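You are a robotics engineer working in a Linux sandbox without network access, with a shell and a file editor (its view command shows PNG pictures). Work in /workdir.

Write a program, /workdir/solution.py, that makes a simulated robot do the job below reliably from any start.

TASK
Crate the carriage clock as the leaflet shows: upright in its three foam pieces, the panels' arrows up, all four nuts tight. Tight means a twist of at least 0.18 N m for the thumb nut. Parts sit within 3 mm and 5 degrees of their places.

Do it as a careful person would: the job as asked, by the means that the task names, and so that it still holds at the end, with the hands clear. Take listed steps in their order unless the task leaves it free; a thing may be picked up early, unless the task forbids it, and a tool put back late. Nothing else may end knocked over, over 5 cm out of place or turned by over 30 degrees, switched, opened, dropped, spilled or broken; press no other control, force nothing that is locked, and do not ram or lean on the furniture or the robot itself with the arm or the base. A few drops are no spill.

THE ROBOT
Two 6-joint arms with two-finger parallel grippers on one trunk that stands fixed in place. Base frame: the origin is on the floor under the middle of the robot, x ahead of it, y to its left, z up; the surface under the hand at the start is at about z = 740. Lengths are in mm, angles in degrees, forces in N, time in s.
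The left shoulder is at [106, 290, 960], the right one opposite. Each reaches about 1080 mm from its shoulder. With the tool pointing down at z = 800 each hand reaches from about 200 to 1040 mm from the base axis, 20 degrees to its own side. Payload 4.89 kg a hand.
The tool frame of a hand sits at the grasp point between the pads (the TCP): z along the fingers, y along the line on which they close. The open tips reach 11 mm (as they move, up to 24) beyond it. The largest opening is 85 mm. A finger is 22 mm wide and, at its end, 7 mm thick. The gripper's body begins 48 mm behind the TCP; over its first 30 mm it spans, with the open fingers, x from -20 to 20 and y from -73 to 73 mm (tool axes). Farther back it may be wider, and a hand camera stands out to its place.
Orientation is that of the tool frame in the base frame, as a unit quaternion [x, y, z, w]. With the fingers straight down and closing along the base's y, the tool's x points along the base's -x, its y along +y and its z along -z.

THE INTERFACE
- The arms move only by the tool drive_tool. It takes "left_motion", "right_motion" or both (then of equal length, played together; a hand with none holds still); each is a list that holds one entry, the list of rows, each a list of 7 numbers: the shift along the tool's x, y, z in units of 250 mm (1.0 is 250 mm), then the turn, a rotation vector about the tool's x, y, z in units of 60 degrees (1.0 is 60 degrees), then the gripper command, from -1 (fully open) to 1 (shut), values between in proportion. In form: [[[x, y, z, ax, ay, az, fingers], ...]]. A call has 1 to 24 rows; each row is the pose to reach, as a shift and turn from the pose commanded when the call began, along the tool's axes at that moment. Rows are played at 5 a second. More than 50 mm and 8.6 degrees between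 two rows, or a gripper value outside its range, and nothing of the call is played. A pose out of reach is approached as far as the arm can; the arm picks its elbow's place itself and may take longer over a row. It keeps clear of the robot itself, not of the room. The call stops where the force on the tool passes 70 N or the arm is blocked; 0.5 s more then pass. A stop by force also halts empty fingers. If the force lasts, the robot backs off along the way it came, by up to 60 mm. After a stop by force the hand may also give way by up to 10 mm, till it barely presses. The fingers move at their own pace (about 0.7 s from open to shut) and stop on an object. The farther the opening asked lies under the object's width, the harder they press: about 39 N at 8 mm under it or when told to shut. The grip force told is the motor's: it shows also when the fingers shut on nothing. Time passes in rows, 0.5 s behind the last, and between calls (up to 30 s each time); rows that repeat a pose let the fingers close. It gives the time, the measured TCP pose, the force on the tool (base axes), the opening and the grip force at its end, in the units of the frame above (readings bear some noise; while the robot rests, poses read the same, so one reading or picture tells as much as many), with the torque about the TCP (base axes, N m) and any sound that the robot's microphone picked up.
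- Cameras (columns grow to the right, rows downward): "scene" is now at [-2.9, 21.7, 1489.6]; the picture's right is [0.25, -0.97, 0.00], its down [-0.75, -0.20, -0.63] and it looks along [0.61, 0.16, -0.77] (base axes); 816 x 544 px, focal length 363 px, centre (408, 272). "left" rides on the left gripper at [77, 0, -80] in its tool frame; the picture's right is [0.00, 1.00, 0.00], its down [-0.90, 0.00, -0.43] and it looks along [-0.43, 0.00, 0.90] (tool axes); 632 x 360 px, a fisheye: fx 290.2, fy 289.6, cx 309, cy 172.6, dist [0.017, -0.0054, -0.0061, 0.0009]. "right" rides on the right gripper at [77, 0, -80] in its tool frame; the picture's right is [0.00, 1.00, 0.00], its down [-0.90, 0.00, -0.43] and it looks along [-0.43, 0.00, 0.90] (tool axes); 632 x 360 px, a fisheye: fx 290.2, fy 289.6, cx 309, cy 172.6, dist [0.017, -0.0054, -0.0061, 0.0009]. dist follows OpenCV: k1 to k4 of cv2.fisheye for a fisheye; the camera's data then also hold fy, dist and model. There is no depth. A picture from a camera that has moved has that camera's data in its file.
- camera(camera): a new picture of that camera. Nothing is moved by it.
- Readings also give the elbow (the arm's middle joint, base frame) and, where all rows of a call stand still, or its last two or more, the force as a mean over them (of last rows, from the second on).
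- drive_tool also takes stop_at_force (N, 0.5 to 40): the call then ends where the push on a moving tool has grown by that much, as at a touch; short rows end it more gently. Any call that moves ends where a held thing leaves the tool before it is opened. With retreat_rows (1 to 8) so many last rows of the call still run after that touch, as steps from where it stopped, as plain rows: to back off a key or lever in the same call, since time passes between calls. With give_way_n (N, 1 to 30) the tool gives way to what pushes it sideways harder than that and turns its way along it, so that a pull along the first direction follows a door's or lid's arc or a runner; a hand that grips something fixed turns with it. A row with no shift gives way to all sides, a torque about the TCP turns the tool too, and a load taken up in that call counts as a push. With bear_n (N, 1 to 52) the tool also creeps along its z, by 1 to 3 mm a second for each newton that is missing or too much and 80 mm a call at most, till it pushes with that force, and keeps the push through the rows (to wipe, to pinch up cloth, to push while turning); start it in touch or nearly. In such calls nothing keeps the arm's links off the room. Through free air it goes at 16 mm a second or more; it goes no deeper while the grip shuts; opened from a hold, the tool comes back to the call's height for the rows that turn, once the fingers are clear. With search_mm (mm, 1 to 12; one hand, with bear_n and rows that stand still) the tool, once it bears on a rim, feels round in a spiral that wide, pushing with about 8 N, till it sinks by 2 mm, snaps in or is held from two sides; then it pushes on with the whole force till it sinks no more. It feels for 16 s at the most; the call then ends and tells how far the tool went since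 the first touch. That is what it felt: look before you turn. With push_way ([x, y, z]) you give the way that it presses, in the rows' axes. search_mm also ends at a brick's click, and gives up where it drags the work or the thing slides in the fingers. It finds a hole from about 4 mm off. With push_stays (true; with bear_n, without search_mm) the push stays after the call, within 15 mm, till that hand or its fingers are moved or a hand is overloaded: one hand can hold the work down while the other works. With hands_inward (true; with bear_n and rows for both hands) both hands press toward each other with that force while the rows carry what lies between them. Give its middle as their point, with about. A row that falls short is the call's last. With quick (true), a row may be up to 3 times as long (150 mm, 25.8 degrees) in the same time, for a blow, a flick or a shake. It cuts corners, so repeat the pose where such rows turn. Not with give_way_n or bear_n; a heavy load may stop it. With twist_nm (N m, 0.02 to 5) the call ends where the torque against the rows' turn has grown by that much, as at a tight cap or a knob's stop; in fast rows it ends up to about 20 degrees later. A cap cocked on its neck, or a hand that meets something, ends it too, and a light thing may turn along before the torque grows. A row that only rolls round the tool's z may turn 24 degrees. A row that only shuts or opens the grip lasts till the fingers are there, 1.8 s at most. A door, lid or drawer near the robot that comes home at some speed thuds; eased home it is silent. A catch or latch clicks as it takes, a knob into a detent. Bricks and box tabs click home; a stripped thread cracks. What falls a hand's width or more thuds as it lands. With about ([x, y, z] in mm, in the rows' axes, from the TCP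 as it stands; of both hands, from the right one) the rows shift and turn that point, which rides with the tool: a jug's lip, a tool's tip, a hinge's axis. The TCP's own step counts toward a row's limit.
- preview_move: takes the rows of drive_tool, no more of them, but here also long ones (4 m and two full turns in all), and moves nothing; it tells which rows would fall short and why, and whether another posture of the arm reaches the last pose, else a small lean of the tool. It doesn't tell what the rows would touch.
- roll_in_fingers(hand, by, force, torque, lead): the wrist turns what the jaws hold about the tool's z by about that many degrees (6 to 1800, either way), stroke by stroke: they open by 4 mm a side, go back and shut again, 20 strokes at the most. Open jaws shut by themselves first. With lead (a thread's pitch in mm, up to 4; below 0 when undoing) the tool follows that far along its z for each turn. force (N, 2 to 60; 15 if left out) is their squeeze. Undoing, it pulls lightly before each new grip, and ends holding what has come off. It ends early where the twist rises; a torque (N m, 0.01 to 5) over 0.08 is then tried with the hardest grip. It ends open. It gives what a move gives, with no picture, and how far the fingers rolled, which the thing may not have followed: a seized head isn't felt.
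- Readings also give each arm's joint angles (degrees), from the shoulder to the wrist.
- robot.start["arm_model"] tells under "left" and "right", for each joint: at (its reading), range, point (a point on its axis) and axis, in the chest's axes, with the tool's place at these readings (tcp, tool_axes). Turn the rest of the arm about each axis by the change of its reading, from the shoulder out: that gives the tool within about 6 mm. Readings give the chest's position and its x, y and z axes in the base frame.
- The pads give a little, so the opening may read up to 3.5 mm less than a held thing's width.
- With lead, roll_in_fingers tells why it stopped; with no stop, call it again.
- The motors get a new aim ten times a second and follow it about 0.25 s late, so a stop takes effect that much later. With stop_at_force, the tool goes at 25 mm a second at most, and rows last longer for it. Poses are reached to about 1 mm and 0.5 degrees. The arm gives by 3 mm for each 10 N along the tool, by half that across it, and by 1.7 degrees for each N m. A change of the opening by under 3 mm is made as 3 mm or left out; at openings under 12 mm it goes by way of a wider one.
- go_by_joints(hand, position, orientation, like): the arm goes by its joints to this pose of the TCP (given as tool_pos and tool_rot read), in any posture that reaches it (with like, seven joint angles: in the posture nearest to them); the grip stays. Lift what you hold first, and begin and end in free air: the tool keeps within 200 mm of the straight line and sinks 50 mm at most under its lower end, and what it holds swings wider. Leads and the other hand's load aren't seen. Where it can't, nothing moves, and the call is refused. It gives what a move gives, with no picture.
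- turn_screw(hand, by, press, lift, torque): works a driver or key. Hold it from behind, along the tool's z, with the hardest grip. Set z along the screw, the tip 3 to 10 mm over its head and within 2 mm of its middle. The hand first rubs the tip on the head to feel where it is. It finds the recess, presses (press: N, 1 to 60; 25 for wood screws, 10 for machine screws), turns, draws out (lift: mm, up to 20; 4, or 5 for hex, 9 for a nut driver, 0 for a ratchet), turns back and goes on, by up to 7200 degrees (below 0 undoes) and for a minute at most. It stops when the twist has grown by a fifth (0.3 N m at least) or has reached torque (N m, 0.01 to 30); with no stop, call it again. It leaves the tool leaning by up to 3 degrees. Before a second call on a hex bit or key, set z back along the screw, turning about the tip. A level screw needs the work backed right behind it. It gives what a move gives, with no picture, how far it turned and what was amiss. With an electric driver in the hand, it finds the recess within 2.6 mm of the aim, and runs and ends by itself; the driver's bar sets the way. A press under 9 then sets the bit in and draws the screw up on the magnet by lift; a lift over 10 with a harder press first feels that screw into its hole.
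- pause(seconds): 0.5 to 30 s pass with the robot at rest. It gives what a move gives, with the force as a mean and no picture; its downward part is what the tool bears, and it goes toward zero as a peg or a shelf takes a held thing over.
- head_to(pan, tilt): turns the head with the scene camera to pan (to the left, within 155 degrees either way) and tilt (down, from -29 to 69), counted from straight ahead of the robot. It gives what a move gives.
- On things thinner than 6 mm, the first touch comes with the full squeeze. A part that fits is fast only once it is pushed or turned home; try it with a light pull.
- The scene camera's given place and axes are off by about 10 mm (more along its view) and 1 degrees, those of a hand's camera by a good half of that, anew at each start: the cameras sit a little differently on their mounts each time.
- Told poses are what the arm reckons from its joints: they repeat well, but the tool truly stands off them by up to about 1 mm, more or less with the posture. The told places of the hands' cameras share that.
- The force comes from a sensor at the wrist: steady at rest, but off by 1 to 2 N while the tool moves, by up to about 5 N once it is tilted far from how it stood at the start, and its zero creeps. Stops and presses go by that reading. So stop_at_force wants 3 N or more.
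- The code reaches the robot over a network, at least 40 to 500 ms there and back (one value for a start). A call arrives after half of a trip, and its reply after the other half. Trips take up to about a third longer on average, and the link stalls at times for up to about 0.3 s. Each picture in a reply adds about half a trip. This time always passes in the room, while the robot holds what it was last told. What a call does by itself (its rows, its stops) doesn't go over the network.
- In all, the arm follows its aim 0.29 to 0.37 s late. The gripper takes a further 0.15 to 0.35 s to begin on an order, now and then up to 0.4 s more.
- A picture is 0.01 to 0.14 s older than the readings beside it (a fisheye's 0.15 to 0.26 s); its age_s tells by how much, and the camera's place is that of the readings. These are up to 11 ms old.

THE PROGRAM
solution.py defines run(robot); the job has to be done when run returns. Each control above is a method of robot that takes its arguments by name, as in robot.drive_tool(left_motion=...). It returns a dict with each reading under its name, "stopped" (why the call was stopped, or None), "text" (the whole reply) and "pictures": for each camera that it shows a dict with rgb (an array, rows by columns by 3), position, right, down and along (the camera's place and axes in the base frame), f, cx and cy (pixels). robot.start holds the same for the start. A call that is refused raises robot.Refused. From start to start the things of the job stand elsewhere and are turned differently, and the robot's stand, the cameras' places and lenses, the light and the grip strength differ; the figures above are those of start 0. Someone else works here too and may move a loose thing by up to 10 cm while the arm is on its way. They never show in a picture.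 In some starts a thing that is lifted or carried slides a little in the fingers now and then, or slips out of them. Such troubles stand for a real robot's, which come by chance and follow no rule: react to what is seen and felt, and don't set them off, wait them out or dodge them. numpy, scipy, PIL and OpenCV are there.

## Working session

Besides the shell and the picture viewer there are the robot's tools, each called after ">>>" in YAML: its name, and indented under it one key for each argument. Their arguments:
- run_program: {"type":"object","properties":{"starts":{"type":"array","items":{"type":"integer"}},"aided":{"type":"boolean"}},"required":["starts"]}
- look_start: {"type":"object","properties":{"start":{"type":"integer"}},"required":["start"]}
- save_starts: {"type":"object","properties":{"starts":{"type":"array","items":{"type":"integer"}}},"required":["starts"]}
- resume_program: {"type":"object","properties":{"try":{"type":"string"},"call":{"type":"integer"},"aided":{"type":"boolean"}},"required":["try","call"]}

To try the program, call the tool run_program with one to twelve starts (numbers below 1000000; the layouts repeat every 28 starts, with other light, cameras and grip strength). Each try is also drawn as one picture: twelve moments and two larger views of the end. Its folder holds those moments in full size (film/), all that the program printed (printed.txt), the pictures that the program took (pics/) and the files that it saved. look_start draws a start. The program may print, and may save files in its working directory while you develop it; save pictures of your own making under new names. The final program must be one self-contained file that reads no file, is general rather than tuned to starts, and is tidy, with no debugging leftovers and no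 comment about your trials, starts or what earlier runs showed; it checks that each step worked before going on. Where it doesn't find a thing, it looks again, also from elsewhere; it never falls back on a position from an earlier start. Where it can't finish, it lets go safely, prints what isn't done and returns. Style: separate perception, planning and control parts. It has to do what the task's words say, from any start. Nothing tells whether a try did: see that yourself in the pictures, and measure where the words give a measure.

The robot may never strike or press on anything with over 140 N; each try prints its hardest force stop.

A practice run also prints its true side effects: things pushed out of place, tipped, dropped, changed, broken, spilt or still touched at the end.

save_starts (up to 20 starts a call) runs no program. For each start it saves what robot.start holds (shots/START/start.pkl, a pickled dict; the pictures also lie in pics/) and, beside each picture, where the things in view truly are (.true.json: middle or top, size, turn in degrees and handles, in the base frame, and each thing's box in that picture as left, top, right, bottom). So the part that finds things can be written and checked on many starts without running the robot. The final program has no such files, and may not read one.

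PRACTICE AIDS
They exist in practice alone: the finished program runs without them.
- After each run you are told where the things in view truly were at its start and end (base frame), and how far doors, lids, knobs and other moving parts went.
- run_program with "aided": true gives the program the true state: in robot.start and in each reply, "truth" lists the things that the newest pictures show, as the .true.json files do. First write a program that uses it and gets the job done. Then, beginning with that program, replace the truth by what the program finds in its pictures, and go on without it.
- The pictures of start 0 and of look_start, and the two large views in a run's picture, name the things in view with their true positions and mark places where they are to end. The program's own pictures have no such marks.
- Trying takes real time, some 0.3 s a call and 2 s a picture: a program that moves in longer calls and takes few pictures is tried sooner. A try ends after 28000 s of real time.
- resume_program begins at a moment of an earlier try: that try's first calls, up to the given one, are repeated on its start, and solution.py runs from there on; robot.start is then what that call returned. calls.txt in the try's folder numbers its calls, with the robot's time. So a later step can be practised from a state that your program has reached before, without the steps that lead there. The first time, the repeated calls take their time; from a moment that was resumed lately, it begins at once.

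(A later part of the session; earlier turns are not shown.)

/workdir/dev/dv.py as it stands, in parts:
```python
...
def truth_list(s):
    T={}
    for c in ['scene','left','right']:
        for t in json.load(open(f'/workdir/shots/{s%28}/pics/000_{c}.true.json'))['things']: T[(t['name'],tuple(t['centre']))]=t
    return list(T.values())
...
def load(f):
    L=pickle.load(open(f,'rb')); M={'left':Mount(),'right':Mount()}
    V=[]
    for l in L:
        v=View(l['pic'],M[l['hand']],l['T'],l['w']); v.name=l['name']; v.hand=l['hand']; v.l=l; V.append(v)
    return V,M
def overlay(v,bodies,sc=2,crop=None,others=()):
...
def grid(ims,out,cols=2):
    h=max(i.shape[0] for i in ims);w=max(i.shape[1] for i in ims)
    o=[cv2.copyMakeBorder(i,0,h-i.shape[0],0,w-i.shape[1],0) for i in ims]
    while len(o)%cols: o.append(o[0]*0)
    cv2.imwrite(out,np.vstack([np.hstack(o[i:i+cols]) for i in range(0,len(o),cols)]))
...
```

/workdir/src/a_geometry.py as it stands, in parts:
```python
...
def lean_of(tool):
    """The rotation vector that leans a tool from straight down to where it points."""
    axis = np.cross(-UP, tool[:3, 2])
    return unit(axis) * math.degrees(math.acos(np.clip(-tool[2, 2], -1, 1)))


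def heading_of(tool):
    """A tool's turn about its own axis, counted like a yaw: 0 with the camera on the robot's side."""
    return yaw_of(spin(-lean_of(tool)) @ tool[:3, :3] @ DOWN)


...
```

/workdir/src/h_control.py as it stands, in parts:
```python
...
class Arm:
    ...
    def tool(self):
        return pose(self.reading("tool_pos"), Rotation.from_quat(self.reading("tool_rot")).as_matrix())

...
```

```bash
cd /workdir && cat src/e_reach.py src/g_routes.py src/h_control.py dev/head.py dev/dv.py dev/build.py
```

```text
from c_camera import *


# ======================================================================
# Planning: what the arms can reach
# ======================================================================

class Chain:
    """The kinematics of one arm, in the base frame."""

    MARGINS = np.array([5.0, 5.0, 14.0, 5.0, 5.0, 6.0])

    def __init__(self, model, chest):
        self.moving = [k for k, (low, high) in enumerate(model["range"]) if low < high]
        self.zero = np.array(model["at"])[self.moving]
        self.low, self.high = np.array(model["range"])[self.moving].T
        self.points = apply(chest, model["point"])[self.moving]
        self.axes = unit(np.array(model["axis"])[self.moving] @ chest[:3, :3].T)
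        self.tool = chest @ pose(model["tcp"], np.transpose(model["tool_axes"]))
        self.yaw_signs = np.sign([self.axes[0, 2], -self.axes[5] @ self.tool[:3, 2]])

    def forward(self, joints):
        """The tool's pose, and a point and the direction of each joint's axis."""
        turns = spin(self.axes * (joints - self.zero)[:, None])
        T, points, axes = np.eye(4), [], []
        for point, axis, turn in zip(self.points, self.axes, turns):
            points.append(apply(T, point))
            axes.append(T[:3, :3] @ axis)
            T = T @ pose(point - turn @ point, turn)
        return T @ self.tool, np.array(points), np.array(axes)

    def solve(self, target):
        """Joint angles for a tool pose, in the posture of the start; None where it is out of reach."""
        joints = self.zero.copy()
        joints[5] += self.yaw_signs[1] * wrap(heading_of(target) - heading_of(self.tool))
        for _ in range(25):
            T, points, axes = self.forward(joints)
            error = np.concatenate([target[:3, 3] - T[:3, 3], 4 * rotvec_of(target[:3, :3] @ T[:3, :3].T)])
            if np.abs(error).max() < 1.0:
                joints[5] = wrap(joints[5])
                inside = (joints > self.low + self.MARGINS) & (joints < self.high - self.MARGINS)
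                return joints if inside.all() else None
            J = np.vstack([np.radians(np.cross(axes, T[:3, 3] - points)).T, 4 * axes.T])
            step = np.linalg.solve(J.T @ J + 0.02 * np.eye(6), J.T @ error)
            joints = joints + step * min(1.0, 25.0 / np.abs(step).max())
            joints[2] = max(joints[2], 8.0)
        return None

    def turn_between(self, start, goal):
        """The change of heading that takes the wrist from one pose to another without unwinding."""
        turn = wrap(heading_of(goal) - heading_of(start))
        a, b = self.solve(start), self.solve(goal)
        if a is None or b is None:
            return turn
        by_joints = self.yaw_signs @ (b - a)[[0, 5]]
        return by_joints + wrap(turn - by_joints)
from e_reach import *


def leg(start, goal, turn, step):
    """Tool poses along a straight line, eased at both ends, with the heading changing by the given turn."""
    heading, lean, swing = heading_of(start), lean_of(start), lean_of(goal) - lean_of(start)
    way = goal[:3, 3] - start[:3, 3]
    rows = max(np.linalg.norm(way) / step, (abs(turn) + np.linalg.norm(swing)) / 7.5)
    speeds = np.ones(max(1, math.ceil(rows)))
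    if rows > 0.3:
        speeds = np.concatenate([[0.4], speeds, [0.4, 0.1]])
    return [tool_pose(start[:3, 3] + share * way, heading + share * turn, lean + share * swing)
            for share in np.cumsum(speeds) / speeds.sum()]
from g_routes import *


# ======================================================================
# Control: the arms
# ======================================================================

class Link:
    """The robot's calls, and its newest readings."""

    def __init__(self, robot):
        self.robot = robot
        self.readings = dict(robot.start)

    def call(self, name, **arguments):
        reply = getattr(self.robot, name)(**arguments)
        self.readings.update(reply)
        return reply

    def drive(self, paths, **options):
        """Play a list of tool poses for one arm or each of both; tells why it stopped early, if it did."""
        count = max(map(len, paths.values()))
        calls = -(-count // 20)
        for part in np.array_split(np.arange(count), calls):
            motions = {f"{arm.side}_motion": [arm.rows([path[min(k, len(path) - 1)] for k in part])]
                       for arm, path in paths.items()}
            stopped = self.call("drive_tool", **motions, **options)["stopped"]
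            if stopped:
                return stopped
        return None


class Arm:
    """One arm with its gripper and camera."""

    def __init__(self, link, side):
        self.link, self.side = link, side
        start = link.readings
        self.chain = Chain(start["arm_model"][side], pose(start["chest position"], np.transpose(start["chest axes"])))
        self.mount = Mount()
        self.grip = -1.0
        self.load = None

    def reading(self, name):
        return self.link.readings[f"{self.side}_{name}"]

    @property
    def tool(self):
        return pose(self.reading("tool_pos"), Rotation.from_quat(self.reading("tool_rot")).as_matrix())

    @property
    def opening(self):
        return float(self.reading("grip_width"))

    def rows(self, path):
        steps = inv(self.tool) @ np.array(path)
        return [[*map(float, step[:3, 3] / 250), *map(float, rotvec_of(step) / 60), self.grip] for step in steps]

    def path_to(self, *waypoints, step=45.0):
        path, start = [], self.tool
        for goal in waypoints:
            path += leg(start, goal, self.chain.turn_between(start, goal), step)
            start = goal
        return path

    def move(self, *waypoints, step=45.0, **options):
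        return self.link.drive({self: self.path_to(*waypoints, step=step)}, **options)

    def settle(self, goal):
        """Move to a pose in free air, and take out what the move leaves over."""
        for _ in range(3):
            distance, angle = gap(self.tool, goal)
            if (distance < 0.25 and angle < 0.12) or self.move(goal):
                return

    def touch(self, goal, force=4.0, step=5.0):
        """Move in a straight line until the goal or a touch."""
        start = self.tool
        count = max(1, math.ceil(gap(start, goal)[0] / step))
        return self.link.drive({self: [blend(start, goal, k / count) for k in range(1, count + 1)]}, stop_at_force=force)

    def ask_opening(self, opening):
        """Set the opening that the fingers take with the next move."""
        self.grip = float(np.clip(1 - 2 * opening / 85.0, -1, 1))

    def set_opening(self, opening):
        self.ask_opening(opening)
        self.link.drive({self: [self.tool] * 2})

    def look(self):
        picture = self.link.call("camera", camera=self.side)["pictures"][self.side]
        return View(picture, self.mount, self.tool, self.opening)
import pickle, time, json, os
np.set_printoptions(suppress=True,precision=2,linewidth=170)
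KIND={'crate base':'base','foam cradle':'cradle','foam collar':'collar','foam pad':'pad','carriage clock':'clock','corner post':'post','side panel':'panel','crate top':'top','clamp bar':'bar'}
LOG=open('log.txt','w')
def note(*a): print(*a,file=LOG,flush=True)
class Rec:
    def __init__(s,robot): s.robot=robot; s.start=robot.start; s.n=0; s.Refused=robot.Refused
    def __getattr__(s,name):
        def f(**kw):
            r=getattr(s.robot,name)(**kw); s.n+=1
            if name!='camera':
                h='left' if 'left_motion' in kw or kw.get('hand')=='left' else 'right'
                note('   #%d'%s.n,name[:5],h[0],{k:v for k,v in kw.items() if 'motion' not in k and k!='hand'} or '',len(kw.get(h+'_motion',[[]])[0]),'t',r['t'],r[h+'_tool_pos'],'F',r[h+'_force'],'M',r[h+'_ft_torque'],'w',r[h+'_grip_width'],r[h+'_finger_force'],r['stopped'] or '', {k:v for k,v in r.items() if not k.startswith(('left','right','chest','head')) and k not in('t','text','stopped','pictures','truth')} or '')
            return r
        return f
NV=[0]
def dump(view,bodies,name):
    NV[0]+=1
    pickle.dump((view.rgb,view.lens.__dict__,view.mount.T,view.tool,view.opening,[(b.kind,b.T,b.on_hand) for b in bodies]),open('v%03d_%s.pkl'%(NV[0],name),'wb'))
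    note('  view',NV[0],name)
def in_hand_cov(held,spread):
    A=inv(held.T); Ad=np.zeros((6,6)); R=A[:3,:3]; p=A[:3,3]
    Ad[:3,:3]=R; Ad[3:,3:]=R; Ad[:3,3:]=np.radians(np.array([[0,-p[2],p[1]],[p[2],0,-p[0]],[-p[1],p[0],0]])@R)
    return Ad@np.diag(np.square(spread))@Ad.T
GR={'cradle':(0,-44.25,37.5,34,18),'collar':(0,-44.25,37.5,54,12),'clock':(0,0,47,67,30),'post':(0,0,30,55,19),'panel':(0,0,6,109,19),'pad':(0,0,33,20,17),'top':(0,0,18,20,12.5),'bar':(0,0,24,12,10.5),'nut':(0,0,28,14,12)}
import sys,pickle,json,time,glob
sys.path.insert(0,'/workdir/src'); sys.path.insert(0,'/workdir/dev')
from c_camera import *
np.set_printoptions(suppress=True,precision=2,linewidth=170)
KIND={'crate base':'base','foam cradle':'cradle','foam collar':'collar','foam pad':'pad','carriage clock':'clock','corner post':'post','side panel':'panel','crate top':'top','clamp bar':'bar'}
def truth_list(s):
    T={}
    for c in ['scene','left','right']:
        for t in json.load(open(f'/workdir/shots/{s%28}/pics/000_{c}.true.json'))['things']: T[(t['name'],tuple(t['centre']))]=t
    return list(T.values())
def truth_bodies(tl,tilted=False):
    B=[]
    for t in tl:
        k=KIND[t['name']]
        if t['tilt'] and not tilted: continue
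        c=t['centre']; B.append(Body(k,flat_pose(c[0],c[1],c[2] if k=='post' else t['foot_top_z'][0],t['yaw'])))
    return B
def load(f):
    L=pickle.load(open(f,'rb')); M={'left':Mount(),'right':Mount()}
    V=[]
    for l in L:
        v=View(l['pic'],M[l['hand']],l['T'],l['w']); v.name=l['name']; v.hand=l['hand']; v.l=l; V.append(v)
    return V,M
def overlay(v,bodies,sc=2,crop=None,others=()):
    im=cv2.resize(v.rgb[:,:,::-1].copy(),None,fx=sc,fy=sc,interpolation=cv2.INTER_CUBIC)
    for b in bodies:
        if b.only_in not in (None,v): continue
        m=match_edges(b,v,list(bodies)+list(others),2)
        if m is None: continue
        for p,a in zip(v.project(m.points),m.agreement()):
            q=((p+.5)*sc-.5)*16
            cv2.circle(im,(int(q[0]),int(q[1])),14,(0,255,0) if a>.4 else (255,0,255),-1,cv2.LINE_AA,4)
    if crop is not None: x0,y0,x1,y1=[int(c*sc) for c in crop]; im=im[y0:y1,x0:x1].copy()
    cv2.putText(im,str(getattr(v,'name','')),(5,20),0,.6,(0,255,255),2)
    return im
def grid(ims,out,cols=2):
    h=max(i.shape[0] for i in ims);w=max(i.shape[1] for i in ims)
    o=[cv2.copyMakeBorder(i,0,h-i.shape[0],0,w-i.shape[1],0) for i in ims]
    while len(o)%cols: o.append(o[0]*0)
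    cv2.imwrite(out,np.vstack([np.hstack(o[i:i+cols]) for i in range(0,len(o),cols)]))
def rect(v,T,half,res=0.25,dots=10):
    g=np.arange(-half,half,res)+res/2; X,Y=np.meshgrid(g,-g)
    uv=v.project(apply(T,np.stack([X,Y,0*X],-1))).astype(np.float32)
    o=cv2.remap(np.ascontiguousarray(v.rgb[:,:,::-1]),uv[...,0],uv[...,1],cv2.INTER_CUBIC)
    if dots:
      for k in range(-int(half//dots)*dots,int(half),dots):
        for a in range(-int(half//dots)*dots,int(half),dots):
            cv2.circle(o,(int((k+half)/res),int((half-a)/res)),1,(255,0,0) if a and k else (0,0,255),-1)
    return o
def dims(ms,kind):
    """least squares on the plane coordinates of a shape"""
    rows=[];keys={}
    for m in ms:
        if m.body.kind!=kind: continue
        s=m.body.shape; g=m.gradient@m.body.pose_in(m.view)[:3,:3]
        w=step_weight(m.strengths)*np.exp(-.5*(m.offsets/1.5)**2); k=w.argmax(1)
        for i,ix in enumerate(m.index):
            if s.bulge[ix] or np.allclose(s.normals[ix,0],s.normals[ix,1]): continue
            r={}
            for n in s.normals[ix]:
                ax=int(np.abs(n).argmax()); c=round(s.points[ix,ax],2); sg=1 if ax==2 else np.sign(c)
                key=('xyz'[ax],float(c if ax==2 else abs(c))); keys.setdefault(key,len(keys)); r[keys[key]]=g[i,ax]*sg
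            rows.append((r,m.offsets[i,k[i]],w[i,k[i]]))
    A=np.zeros((len(rows),len(keys)));b=np.array([r[1] for r in rows]);w=np.array([r[2] for r in rows])
    for i,r in enumerate(rows):
        for k,x in r[0].items(): A[i,k]=x
    H=A.T*w@A+np.eye(len(keys))*.3; x=np.linalg.solve(H,A.T*w@b); sd=np.sqrt(np.diag(np.linalg.inv(H)))
    print(kind,' '.join('%s%g>%.1f(%.1f)'%(k[0],k[1],k[1]+x[i],sd[i]) for k,i in sorted(keys.items())))
def lens_check(ms,B,M):
    """joint linear solve incl. focal scale, cx, cy, k1"""
    nb=len(B); A=[];y=[];W=[]
    for m in ms:
        v=m.view; J=np.zeros((len(m.index),6*nb+10)); k=B.index(m.body)
        J[:,6*k:6*k+6]=twist_rows(m.body.pose_in(v),m.points,m.gradient); J[:,6*nb:6*nb+6]=-twist_rows(v.camera,m.points,m.gradient)
        px=v.project(m.points); tan=unit(v.project(m.points+.5*m.body.shape.tangents[m.index]@m.body.T[:3,:3].T)-px); n=tan[:,::-1]*(-1,1)
        d=px-v.lens.middle; r2=(d**2).sum(1)/290**2
        J[:,-4]=(n*d).sum(1)/100; J[:,-3:-1]=n; J[:,-1]=(n*d).sum(1)*r2/100
        w=step_weight(m.strengths)*np.exp(-.5*(m.offsets/1.)**2); p=(np.arange(len(J)),w.argmax(1))
        A.append(J);y.append(m.offsets[p]);W.append(w[p])
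    A=np.vstack(A);y=np.concatenate(y);W=np.concatenate(W)
    P=1/np.concatenate([np.tile([30,30,.05,.01,.01,20],nb),MOUNT_SPREAD,[1,3,3,1]])**2
    H=A.T*W@A+np.diag(P); x=np.linalg.solve(H,A.T*W@y)
    print('lens f%,cx,cy,k1%',x[-4:],'sd',np.sqrt(np.diag(np.linalg.inv(H)))[-4:],'mount',x[-10:-4],'rms',np.sqrt((W*y*y).sum()/W.sum()),np.sqrt((W*(y-A@x)**2).sum()/W.sum()))
"""build.py [--final] [extra.py ...]: concatenate src modules (+ dev extras) into solution.py"""
import sys,glob,re,os
final='--final' in sys.argv
extras=[a for a in sys.argv[1:] if not a.startswith('--')]
out=[]
for f in sorted(glob.glob('/workdir/src/[a-z]_*.py'))+extras:
    s=open(f).read()
    s=re.sub(r'^from (?:[a-z]_\w+) import \*\n+','',s,flags=re.M)
    if final: s=''.join(l for l in s.splitlines(True) if not l.rstrip().endswith('# dev'))
    out.append(s.strip('\n')+'\n')
open('/workdir/solution.py','w').write('\n\n'.join(out))
compile(open('/workdir/solution.py').read(),'solution.py','exec')
print('built',sum(o.count('\n') for o in out),'lines')
```

```bash
cd /workdir && cat dev/exp1.py dev/exp2.py solution.py dev/show.py; ls runs; cat start0/pics/000_scene.true.json 2>/dev/null | head -50; ls start0/pics shots/0 shots/0/pics; nproc; free -g
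```

```text
import pickle, time, json, os
np.set_printoptions(suppress=True,precision=2,linewidth=170)
KIND={'crate base':'base','foam cradle':'cradle','foam collar':'collar','foam pad':'pad','carriage clock':'clock','corner post':'post','side panel':'panel','crate top':'top','clamp bar':'bar'}
LOG=open('log.txt','w')
def note(*a): print(*a,file=LOG,flush=True)
class Rec:
    def __init__(s,robot): s.robot=robot; s.start=robot.start; s.n=0; s.Refused=robot.Refused
    def __getattr__(s,name):
        def f(**kw):
            r=getattr(s.robot,name)(**kw); s.n+=1
            if name!='camera':
                h='left' if 'left_motion' in kw or kw.get('hand')=='left' else 'right'
                note('   #%d'%s.n,name[:5],h[0],{k:v for k,v in kw.items() if 'motion' not in k and k!='hand'} or '',len(kw.get(h+'_motion',[[]])[0]),'t',r['t'],r[h+'_tool_pos'],'F',r[h+'_force'],'M',r[h+'_ft_torque'],'w',r[h+'_grip_width'],r[h+'_finger_force'],r['stopped'] or '', {k:v for k,v in r.items() if not k.startswith(('left','right','chest','head')) and k not in('t','text','stopped','pictures','truth')} or '')
            return r
        return f
NV=[0]
def dump(view,bodies,name):
    NV[0]+=1
    pickle.dump((view.rgb,view.lens.__dict__,view.mount.T,view.tool,view.opening,[(b.kind,b.T,b.on_hand) for b in bodies]),open('v%03d_%s.pkl'%(NV[0],name),'wb'))
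    note('  view',NV[0],name)
def in_hand_cov(held,spread):
    A=inv(held.T); Ad=np.zeros((6,6)); R=A[:3,:3]; p=A[:3,3]
    Ad[:3,:3]=R; Ad[3:,3:]=R; Ad[:3,3:]=np.radians(np.array([[0,-p[2],p[1]],[p[2],0,-p[0]],[-p[1],p[0],0]])@R)
    return Ad@np.diag(np.square(spread))@Ad.T
GR={'cradle':(0,-44.25,37.5,34,18),'collar':(0,-44.25,37.5,54,12),'clock':(0,0,47,67,30),'post':(0,0,30,55,19),'panel':(0,0,6,109,19),'pad':(0,0,33,20,17),'top':(0,0,18,20,12.5),'bar':(0,0,24,12,10.5),'nut':(0,0,28,14,12)}
def run(robot):
    rec=Rec(robot); link=Link(rec); L,R=Arm(link,'left'),Arm(link,'right')
    B=[]
    for t in robot.start['truth']:
        k=KIND[t['name']]; c=t['centre']; B.append(Body(k,flat_pose(c[0],c[1],c[2] if k=='post' else t['foot_top_z'][0],t['yaw'])))
    base=[b for b in B if b.kind=='base'][0]
    base.T=base.T@flat_pose(0,0,0,wrap(-90-yaw_of(base.T))-wrap(-90-yaw_of(base.T),90))
    park={L:tool_pose((400,650,1080)),R:tool_pose((450,-480,1080))}
    V={L:[],R:[]}
    for (x,yl,yr,hl,hr) in [(480,560,60,0,0),(620,330,-170,30,-30),(480,140,-360,-30,30)]:
        link.drive({L:L.path_to(tool_pose((x,yl,1050),hl)),R:R.path_to(tool_pose((x,yr,1050),hr))})
        for a in V: V[a].append(a.look())
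    for a in V:
        pads=calibrate_on_fingers(V[a])
        fit({a.mount:MOUNT_SPREAD,**{b:RESTING for b in B if b.kind!='panel'}},V[a],others=B,fixed=pads,arm_spread=ARM_SPREAD)
        note(a.side,twist_between(NOMINAL_MOUNT,a.mount.T))
    fit({b:(5,5,.5,3,.3,5) for b in B if b.kind=='panel'},V[R],others=B)
    placed=[]
    def travel(a,goal,z=1040):
        T=a.tool
        z=max(z,T[2,3],goal[2,3])
        r=a.move(shifted(T,UP*(z-T[2,3])),shifted(goal,UP*(z-goal[2,3])),goal)
        a.settle(goal)
    def job(a,part,slot,sym,entry,gyaws,z=1040):
        k=part.kind; x,y,w,top,depth=GR[k]
        best=None
        for gy in gyaws:
            G=flat_pose(0,0,0,gy)@tool_pose((x,y,top-depth+tip_reach(w)))
            for sy in range(0,360,sym):
                S=slot@flat_pose(0,0,0,sy); P=part.T@G; Q=base.T@S@G
                if any(a.chain.solve(shifted(t,UP*u)) is None for t,u in((P,0),(P,100),(Q,0),(Q,entry+15))): continue
                c=abs(heading_of(P))+2*abs(heading_of(Q))-30*clearance(hand_shape(round(w+14)),P,[b for b in B if b is not part])-30*clearance(hand_shape(round(w+8)),Q,[b for b in B if b is not part])
                if best is None or c<best[0]: best=(c,G,S,gy,sy)
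        if best is None: note('no plan',k); return False
        c,G,S,gy,sy=best
        note('==',k,a.side,'call',rec.n,c,gy,sy,heading_of(part.T@G),heading_of(base.T@S@G))
        a.ask_opening(w+14)
        for up in (depth+50,depth+8):
            goal=shifted(part.T@G,UP*up)
            travel(a,goal,z) if up>depth+20 else a.settle(goal)
            v=a.look(); T0=part.T.copy()
            fit({part:RESTING if k!='panel' else (3,3,.5,2,.3,3)},[v],others=B); dump(v,[part],k+'_pick')
            note('  part',twist_between(T0,part.T),round(part.support,2))
        a.settle(shifted(part.T@G,UP*up))
        a.touch(part.T@G)
        a.set_opening(0)
        a.move(shifted(a.tool,UP*30),step=12)
        held=Body(k,inv(G),True); B.remove(part)
        v=a.look(); T0=held.T.copy(); fit({held:in_hand_cov(held,(2,.4,2,.5,3,.7))},[v],others=B); dump(v,[held],k+'_held')
        note('  held',twist_between(pose(),held.T@inv(T0)),round(held.support,2))
        def aim():
            T=base.T@S
            if k=='panel':
                ps=sorted([p for p in placed if p.kind=='post'],key=lambda p:np.linalg.norm(p.centre-T[:3,3]))[:2]
                tops=[apply(p.T,(0,0,55)) for p in ps]
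                note('  posts',[apply(inv(T),t) for t in tops],[round(wrap(yaw_of(inv(T)@p.T),90),1) for p in ps])
                m=apply(inv(T),np.mean(tops,0)); T=T@pose((m[0],m[1],0))
            return T@inv(held.T)
        travel(a,shifted(aim(),UP*(entry+25)),z)
        for up in (5,5):
            v=a.look(); T0=held.T.copy(); B0=base.T.copy()
            fit({held:in_hand_cov(held,(2,.4,2,.5,3,.7)),base:(2,2,.5,.1,.1,1),**{p:(1.5,1.5,.5,.3,.3,2) for p in placed}},[v],others=B); dump(v,[held,base]+placed,k+'_over')
            note('  held',twist_between(pose(),held.T@inv(T0)),round(held.support,2),'base',twist_between(B0,base.T),round(base.support,2))
            a.settle(shifted(aim(),UP*(entry+up)))
        goal=aim()
        r=a.touch(shifted(goal,UP*(entry-8)),4,2.5)
        if not r: r=a.touch(shifted(goal,UP*4),6) if entry>14 else None
        if not r: r=a.touch(shifted(goal,UP*-1.5),4,1.5)
        note('  above seat',(a.tool-goal)[:3,3],r)
        if (a.tool-goal)[2,3]>6:
            v=a.look(); dump(v,[held,base]+placed,k+'_stuck')
            rr=link.drive({a:[a.tool]*2},bear_n=10,search_mm=3); note(link.readings['text'][-600:])
            r=a.touch(goal,6); note('  above seat',(a.tool-goal)[:3,3],r)
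        a.set_opening(w+8)
        a.move(shifted(a.tool,UP*max(60,975-a.tool[2,3])),step=20)
        part.T=base.T@S; B.append(part); placed.append(part)
        v=a.look(); fit({base:(2,2,.5,.1,.1,1),**{p:(1.5,1.5,.5,.3,.3,2) for p in placed[:-1]},part:(3,3,2,1,1,3)},[v],others=B); dump(v,[base]+placed,k+'_done')
        note('  result',twist_between(base.T@S,part.T),round(part.support,2))
        pickle.dump((rec.n,[(b.kind,b.T,b in placed) for b in B],L.mount.T,R.mount.T),open('state_%02d.pkl'%len(placed),'wb'))
        return True
    def of(k): return [b for b in B if b.kind==k and b not in placed]
    def use(a):
        o=R if a is L else L
        o.ask_opening(85); travel(o,park[o])
    use(L)
    job(L,of('cradle')[0],flat_pose(0,0,26),90,146,(0,90,180,270))
    job(L,of('clock')[0],flat_pose(0,0,38),360,22,(0,90,180,270))
    job(L,of('collar')[0],flat_pose(0,0,60),90,112,(0,90,180,270))
    use(R)
    for i,(x,y) in enumerate(ROD_XY): job(R,of('post')[0],flat_pose(x,y,81,90*i),360,146,(0,90,180,270),1055)
    for x,y,yw in [(0,68,0),(-68,0,90),(68,0,90),(0,-68,0)]: job(R,of('panel')[0],flat_pose(x,y,26,yw),180,110,(0,180),1055)
    use(L)
    job(L,of('pad')[0],flat_pose(0,0,114),180,58,(90,270))
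    use(R)
    job(R,of('top')[0],flat_pose(0,0,136),180,36,(0,180),1020)
    for y in (68,-68): job(R,of('bar')[0],flat_pose(0,y,142),180,30,(0,180),1000)
import pickle, time, json, os
np.set_printoptions(suppress=True,precision=2,linewidth=170)
KIND={'crate base':'base','foam cradle':'cradle','foam collar':'collar','foam pad':'pad','carriage clock':'clock','corner post':'post','side panel':'panel','crate top':'top','clamp bar':'bar'}
LOG=open('log.txt','w')
def note(*a): print(*a,file=LOG,flush=True)
class Rec:
    def __init__(s,robot): s.robot=robot; s.start=robot.start; s.n=0; s.Refused=robot.Refused
    def __getattr__(s,name):
        def f(**kw):
            r=getattr(s.robot,name)(**kw); s.n+=1
            if name!='camera':
                h='left' if 'left_motion' in kw or kw.get('hand')=='left' else 'right'
                note('   #%d'%s.n,name[:5],h[0],{k:v for k,v in kw.items() if 'motion' not in k and k!='hand'} or '',len(kw.get(h+'_motion',[[]])[0]),'t',r['t'],r[h+'_tool_pos'],'F',r[h+'_force'],'M',r[h+'_ft_torque'],'w',r[h+'_grip_width'],r[h+'_finger_force'],r['stopped'] or '', {k:v for k,v in r.items() if not k.startswith(('left','right','chest','head')) and k not in('t','text','stopped','pictures','truth')} or '')
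            return r
        return f
NV=[0]
def dump(view,bodies,name):
    NV[0]+=1
    pickle.dump((view.rgb,view.lens.__dict__,view.mount.T,view.tool,view.opening,[(b.kind,b.T,b.on_hand) for b in bodies]),open('v%03d_%s.pkl'%(NV[0],name),'wb'))
    note('  view',NV[0],name)
def in_hand_cov(held,spread):
    A=inv(held.T); Ad=np.zeros((6,6)); R=A[:3,:3]; p=A[:3,3]
    Ad[:3,:3]=R; Ad[3:,3:]=R; Ad[:3,3:]=np.radians(np.array([[0,-p[2],p[1]],[p[2],0,-p[0]],[-p[1],p[0],0]])@R)
    return Ad@np.diag(np.square(spread))@Ad.T
GR={'cradle':(0,-44.25,37.5,34,18),'collar':(0,-44.25,37.5,54,12),'clock':(0,0,47,67,30),'post':(0,0,30,55,19),'panel':(0,0,6,109,19),'pad':(0,0,33,20,17),'top':(0,0,18,20,12.5),'bar':(0,0,24,12,10.5),'nut':(0,0,28,14,12)}
def run(robot):
    rec=Rec(robot); link=Link(rec); L,R=Arm(link,'left'),Arm(link,'right')
    B=[]
    for t in robot.start['truth']:
        k=KIND[t['name']]; c=t['centre']; B.append(Body(k,flat_pose(c[0],c[1],c[2] if k=='post' else t['foot_top_z'][0],t['yaw'])))
    base=[b for b in B if b.kind=='base'][0]
    base.T=base.T@flat_pose(0,0,0,wrap(-90-yaw_of(base.T))-wrap(-90-yaw_of(base.T),90))
    park={L:tool_pose((400,650,1080)),R:tool_pose((450,-480,1080))}
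    V={L:[],R:[]}
    for (x,yl,yr,hl,hr) in [(480,560,60,0,0),(620,330,-170,30,-30),(480,140,-360,-30,30)]:
        link.drive({L:L.path_to(tool_pose((x,yl,1050),hl)),R:R.path_to(tool_pose((x,yr,1050),hr))})
        for a in V: V[a].append(a.look())
    for a in V:
        pads=calibrate_on_fingers(V[a])
        fit({a.mount:MOUNT_SPREAD,**{b:RESTING for b in B if b.kind!='panel'}},V[a],others=B,fixed=pads,arm_spread=ARM_SPREAD)
        note(a.side,twist_between(NOMINAL_MOUNT,a.mount.T))
    fit({b:(5,5,.5,3,.3,5) for b in B if b.kind=='panel'},V[R],others=B)
    placed=[]
    def travel(a,goal,z=1040):
        T=a.tool
        z=max(z,T[2,3],goal[2,3])
        r=a.move(shifted(T,UP*(z-T[2,3])),shifted(goal,UP*(z-goal[2,3])),goal)
        a.settle(goal)

    def of(k): return [b for b in B if b.kind==k]
    travel(R,park[R])
    a=L
    def raw(d,n=1):
        Rm=a.tool[:3,:3]; v=Rm.T@np.array(d,float)/250
        link.call('drive_tool',left_motion=[[[float(x) for x in v*k/n]+[0,0,0,a.grip] for k in range(1,n+1)]])
        return a.tool[:3,3]
    a.move(tool_pose((600,250,980)))
    P0=a.tool[:3,3].copy(); c=np.zeros(3); out=[]
    seq=[(0,0,0)]*2+[(.25,0,0)]*12+[(-.25,0,0)]*12+[(0,.25,0)]*10+[(0,0,.25)]*10+[(0,0,10),(0,0,-10)]*4+[(0,0,0)]*2
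    for d in seq:
        c+=d; p=raw(d)-P0; out.append((c.copy(),p.copy(),a.reading('joint angles')))
        note('cmd',c,'got',p,'err',p-c,rotvec_of(a.tool[:3,:3]@DOWN),a.reading('joint angles'))
    for k in ('cradle','collar'):
        part=of(k)[0]; x,y,w,top,depth=GR[k]
        Gs=[flat_pose(0,0,0,gy)@tool_pose((x,y,top-depth+tip_reach(w))) for gy in (0,90,180,270)]
        G=min(Gs,key=lambda G:abs(heading_of(part.T@G)))
        a.ask_opening(50); travel(a,shifted(part.T@G,UP*40))
        for op in (36,34.5,32):
            v=a.look(); T0=part.T.copy(); fit({part:RESTING},[v],others=B); note('part',twist_between(T0,part.T),part.support)
            a.move(shifted(part.T@G,UP*25)); a.move(part.T@G,step=10)
            a.set_opening(op); a.move(shifted(a.tool,UP*25),step=8)
            link.call('pause',seconds=2)
            held=Body(k,inv(a.tool)@shifted(part.T,UP*25),True); dump(a.look(),[held],k+'_%g'%op)
            a.move(shifted(part.T@G,UP*0.5),step=8); a.set_opening(50); a.move(shifted(a.tool,UP*40))
        v=a.look(); T0=part.T.copy(); fit({part:RESTING},[v],others=B); note('part',twist_between(T0,part.T),part.support)
        G=pose((0,0,G[2,3]),G[:3,:3])
        a.ask_opening(15); a.move(shifted(part.T@G,UP*25)); a.set_opening(15); a.touch(part.T@G)
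        for op in (22,26,30,34,38,41): a.set_opening(op)
        a.move(shifted(a.tool,UP*25),step=8)
        held=Body(k,inv(a.tool)@shifted(part.T,UP*25),True); dump(a.look(),[held],k+'_in')
        a.move(shifted(part.T@G,UP*0.5),step=8); a.set_opening(15); a.move(shifted(a.tool,UP*40))
    # nut
    a.ask_opening(44); travel(a,tool_pose((base.T[0,3]-100,base.T[1,3]+60,1000)))
    v=a.look(); r=v.rgb.astype(float); m=((r[...,0]>2.2*r[...,1])&(r[...,0]>70)).astype(np.uint8)
    n,lab,st,cen=cv2.connectedComponentsWithStats(m)
    P=[v.hits_plane(cen[i],752) for i in range(1,n) if st[i,4]>200]; P=[p for p in P if p[0]<base.T[0,3]-90]
    note(P); p=min(P,key=lambda p:np.linalg.norm(p[:2]-a.tool[:2,3]))
    nut=Body('nut',flat_pose(p[0],p[1],740)); G=tool_pose((0,0,2+tip_reach(28)))
    for up in (60,25):
        travel(a,shifted(nut.T@G,UP*up),900); v=a.look(); fit({nut:(5,5,.3,.05,.05,.05)},[v],others=B,reaches=(12,8,4,2)); dump(v,[nut],'nut'); note(nut.T[:3,3],nut.support)
    a.move(shifted(nut.T@G,UP*25)); a.touch(nut.T@G); a.touch(shifted(nut.T@G,UP*-6),3,1); a.move(nut.T@G)
    a.set_opening(0); a.move(shifted(a.tool,UP*30),step=12)
    held=Body('nut',inv(G),True); S=flat_pose(-68,-68,172)
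    aim=lambda: pose(apply(base.T,S[:3,3])-DOWN@held.T[:3,3],DOWN)
    travel(a,shifted(aim(),UP*25),1000)
    for up in (4,4):
        v=a.look(); fit({held:in_hand_cov(held,(2,.4,2,.5,2,.1)),base:(2,2,.5,.1,.1,1)},[v],others=B); dump(v,[held,base],'nut_over'); note(held.T[:3,3],held.support)
        a.move(shifted(aim(),UP*up))
    note('aim',aim()[:3,3])
    a.touch(shifted(aim(),UP*-12),3,1); dump(a.look(),[held,base],'nut_touch')
    for by,lead in ((360,1),(360,1),(720,1.5),(720,1.5),(1440,2),(1800,2)):
        r=link.call('roll_in_fingers',hand='left',by=by,lead=lead,torque=0.25)
        note([l for l in r['text'].split('\n') if not l.startswith(('left_','right','chest','head'))])
        a.grip=-1; v=a.look(); nut.T=base.T@flat_pose(-68,-68,0); nut.T[2,3]=a.tool[2,3]-tip_reach(28)-2
        fit({nut:(1,1,6,.1,.1,.1)},[v],others=B,reaches=(14,10,6,3,2)); dump(v,[nut,base],'nut_roll'); note('nut z',nut.T[2,3]-740,nut.support)
import numpy as np
def run(robot):
    def show(tag,r):
        print(tag,r['t'],r['left_tool_pos'],'F',r['left_force'],'M',r['left_ft_torque'],'w',r['left_grip_width'],'q6',r['left_joint angles'][6],[l[:150] for l in r['text'].split('\n') if not l.startswith(('left_','right','chest','head','t:','left joints','left mean'))])
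    def d(tag,rows,**k):
        r=robot.drive_tool(left_motion=[rows],**k); show(tag,r); return r
    still=[[0,0,0,0,0,0,1]]*2
    roll=lambda a,n:[[0,0,0,0,0,a*k/n/60,1] for k in range(1,n+1)]
    d('bear',still*2,bear_n=5)
    d('search',still,bear_n=8,search_mm=2)
    d('bear',still*4,bear_n=4)
    robot.camera(camera='left')
    for i in range(3):
        show('roll',robot.roll_in_fingers(hand='left',by=360,lead=1.25,torque=0.25))
        robot.camera(camera='left')
"""show.py RUNDIR n1 n2 ... [-s scale] [-c cols] [-r raw]: overlay dumps into /tmp/a.png"""
from dv import *
def load_dump(f):
    rgb,lens,mT,tool,w,bs=pickle.load(open(f,'rb'))
    v=View.__new__(View); v.rgb=rgb; v.lens=Lens.__new__(Lens); v.lens.__dict__=lens; v.mount=Mount(); v.mount.T=mT; v.tool=tool; v.opening=w; v.name=f.split('/')[-1][:-4]
    return v,[Body(k,T,oh) for k,T,oh in bs if k in SHAPES]
def get(d,n): return load_dump(glob.glob(f'/workdir/runs/{d}/v{int(n):03d}_*.pkl')[0])
if __name__=='__main__':
    a=sys.argv[1:]; o={'-s':'1.5','-c':'2','-r':'0','-x':''}
    for k in o:
        if k in a: i=a.index(k); o[k]=a[i+1]; del a[i:i+2]
    ims=[];d=None
    for n in a:
        if '_' in n: d=n; continue
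        v,B=get(d,n); ims.append(overlay(v,B if o['-r']=='0' else [],float(o['-s']),eval(o['-x']) if o['-x'] else None))
    grid(ims,'/tmp/a.png',int(o['-c']))
003_start0
004_start11
004_start12
005_start0
005_start1
005_start10
005_start11
005_start2
005_start3
005_start4
005_start5
005_start6
005_start7
005_start8
005_start9
006_start12
006_start9
007_start9
008_start9
009_start9
shots/0:
pics
start.pkl

shots/0/pics:
000_left.json
000_left.png
000_left.true.json
000_right.json
000_right.png
000_right.true.json
000_scene.json
000_scene.png
000_scene.true.json

start0/pics:
000_left.json
000_left.png
000_right.json
000_right.png
000_scene.json
000_scene.png
2
               total        used        free      shared  buff/cache   available
Mem:               3           0           3           0           0           3
Swap:              0           0           0
```

View /workdir/start0/pics/000_scene.png

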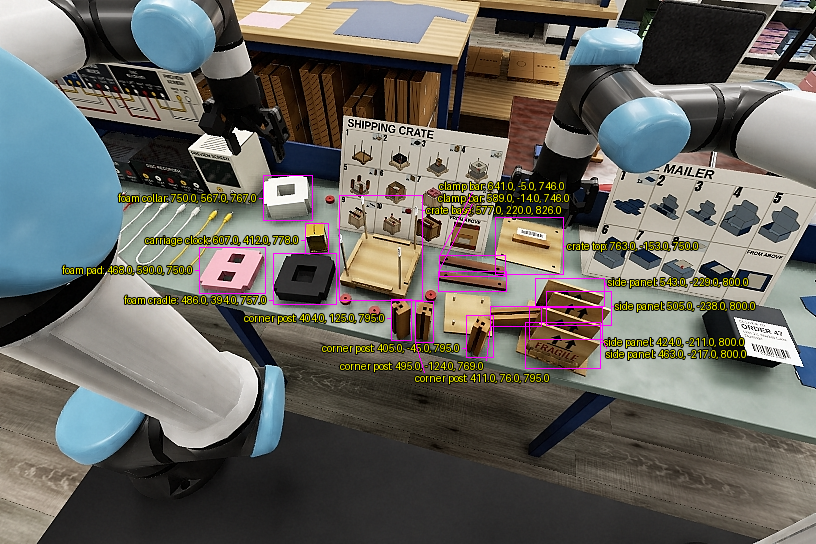

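```bash
cd /workdir && cat > /tmp/s1.py <<'E'
from dv import *
V,M=load('/workdir/runs/005_start3/log.pkl')
for v in V: print(v.name,v.hand,v.tool[:3,3],round(heading_of(v.tool)),lean_of(v.tool),v.opening)
grid([overlay(v,[],1) for v in V if v.hand=='right'][:9],'/tmp/a.png',3)
grid([overlay(v,[],1) for v in V if v.hand=='left'][:9],'/tmp/b.png',3)
print(json.dumps(truth_list(3)[0]))
E
dev/py /tmp/s1.py; cat runs/009_start9/printed.txt | cut -c1-400
```

```text
s420_600 left [ 464.5  600.  1057.8] 0 [ 0.1  20.65 -0.  ] 85.2
s420_0 right [ 463.4    0.5 1057.9] 0 [-0.05 20.71  0.  ] 85.2
s610_600 left [ 652.6  600.4 1059.5] 0 [ 0.11 20.63 -0.  ] 85.2
s610_0 right [ 654.2   -1.3 1058.9] 0 [ 0.08 20.63 -0.  ] 85.2
s800_600 left [ 749.7  599.1 1059.6] 0 [ 0.16 20.48 -0.  ] 85.2
s800_0 right [ 704.3   -1.4 1058.8] 0 [ 0.16 20.28 -0.  ] 85.2
s800_370 left [ 782.   522.8 1058. ] 0 [ 0.15 20.51 -0.  ] 85.2
s800_-230 right [ 732.5  -50.1 1057.3] 0 [ 0.31 19.89 -0.  ] 85.2
s610_370 left [ 654.5  371.3 1058.5] 0 [ 0.16 20.52 -0.  ] 85.2
s610_-230 right [ 653.8 -230.1 1057.4] 0 [ 0.2  20.85 -0.  ] 85.2
s420_370 left [ 465.1  368.6 1058.1] 0 [-0.23 20.8   0.  ] 85.2
s420_-230 right [ 466.  -229.4 1057.9] 0 [-0.12 20.31  0.  ] 85.2
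s420_140 left [ 461.7  140.4 1059.3] 0 [-0.04 20.7   0.  ] 85.2
s420_-460 right [ 463.5 -460.  1057.3] 0 [-0.03 20.74  0.  ] 85.2
s610_140 left [ 653.8  140.1 1059.1] 0 [ 0.07 20.4  -0.  ] 85.2
s610_-460 right [ 653.8 -459.8 1058.5] 0 [-0.02 20.76  0.  ] 85.2
s800_140 left [ 766.8  139.  1057.8] 0 [ 0.08 20.26 -0.  ] 85.2
s800_-460 right [ 796.6 -461.7 1058.7] 0 [ 0.13 20.63 -0.  ] 85.2
p90_35 right [ 546.4 -145.1  992.8] 90 [ 9.48 -0.36  0.  ] 85.2
p45_25 right [503.3 -82.3 989.2] 45 [-0.42  0.54  0.  ] 85.2
p0_0 right [ 581.4  -40.8 1005. ] 0 [ 0.   25.77 -0.  ] 85.2
p0_35 right [439.9 -40.7 992.2] 0 [ 0.33 -9.62  0.  ] 85.2
p-45_25 right [503.9   0.7 989.3] -45 [ 0.39  0.43 -0.  ] 85.2
p-90_35 right [544.9  65.9 992.8] -90 [-9.21  0.13  0.  ] 85.2
{"name": "crate base", "centre": [675.0, 145.0, 826.0], "size": [170.0, 170.0, 172.0], "yaw": -90.0, "tilt": 0, "foot_top_z": [740.0, 912.0], "box": [428, 144, 588, 303]}
bear 281.7 [506.9, 162.6, 938.5] F [-0.6, 0.5, 4.9] M [0.0, 0.05, -0.01] w 26.8 q6 15.1 []
search 286.0 [507.2, 162.3, 925.9] F [0.7, -0.3, 1.2] M [0.02, -0.01, -0.02] w 26.8 q6 15.0 ['the left tool went since the first touch: [0.4, -0.2, -12.6]', 'stopped in row 2 (left hand): it sank and bears again, or is held from two sides; the commanded pose is now the measured one']
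bear 288.4 [507.2, 162.3, 925.8] F [-0.7, 0.1, 5.4] M [0.05, 0.02, -0.02] w 26.8 q6 15.0 []
roll 318.5 [505.1, 162.5, 924.9] F [0.4, 0.0, -0.2] M [-0.05, 0.05, 0.0] w 40.8 q6 15.6 ['fingers rolled: 360.0', 'strokes: 4']
roll 349.7 [505.5, 163.6, 924.0] F [0.1, 0.2, -0.1] M [-0.06, -0.01, -0.02] w 40.4 q6 16.3 ['fingers rolled: 360.0', 'strokes: 4']
roll 380.8 [504.8, 164.8, 923.6] F [0.8, 0.0, 0.4] M [-0.02, 0.11, -0.02] w 40.0 q6 16.5 ['fingers rolled: 360.0', 'strokes: 4']
```

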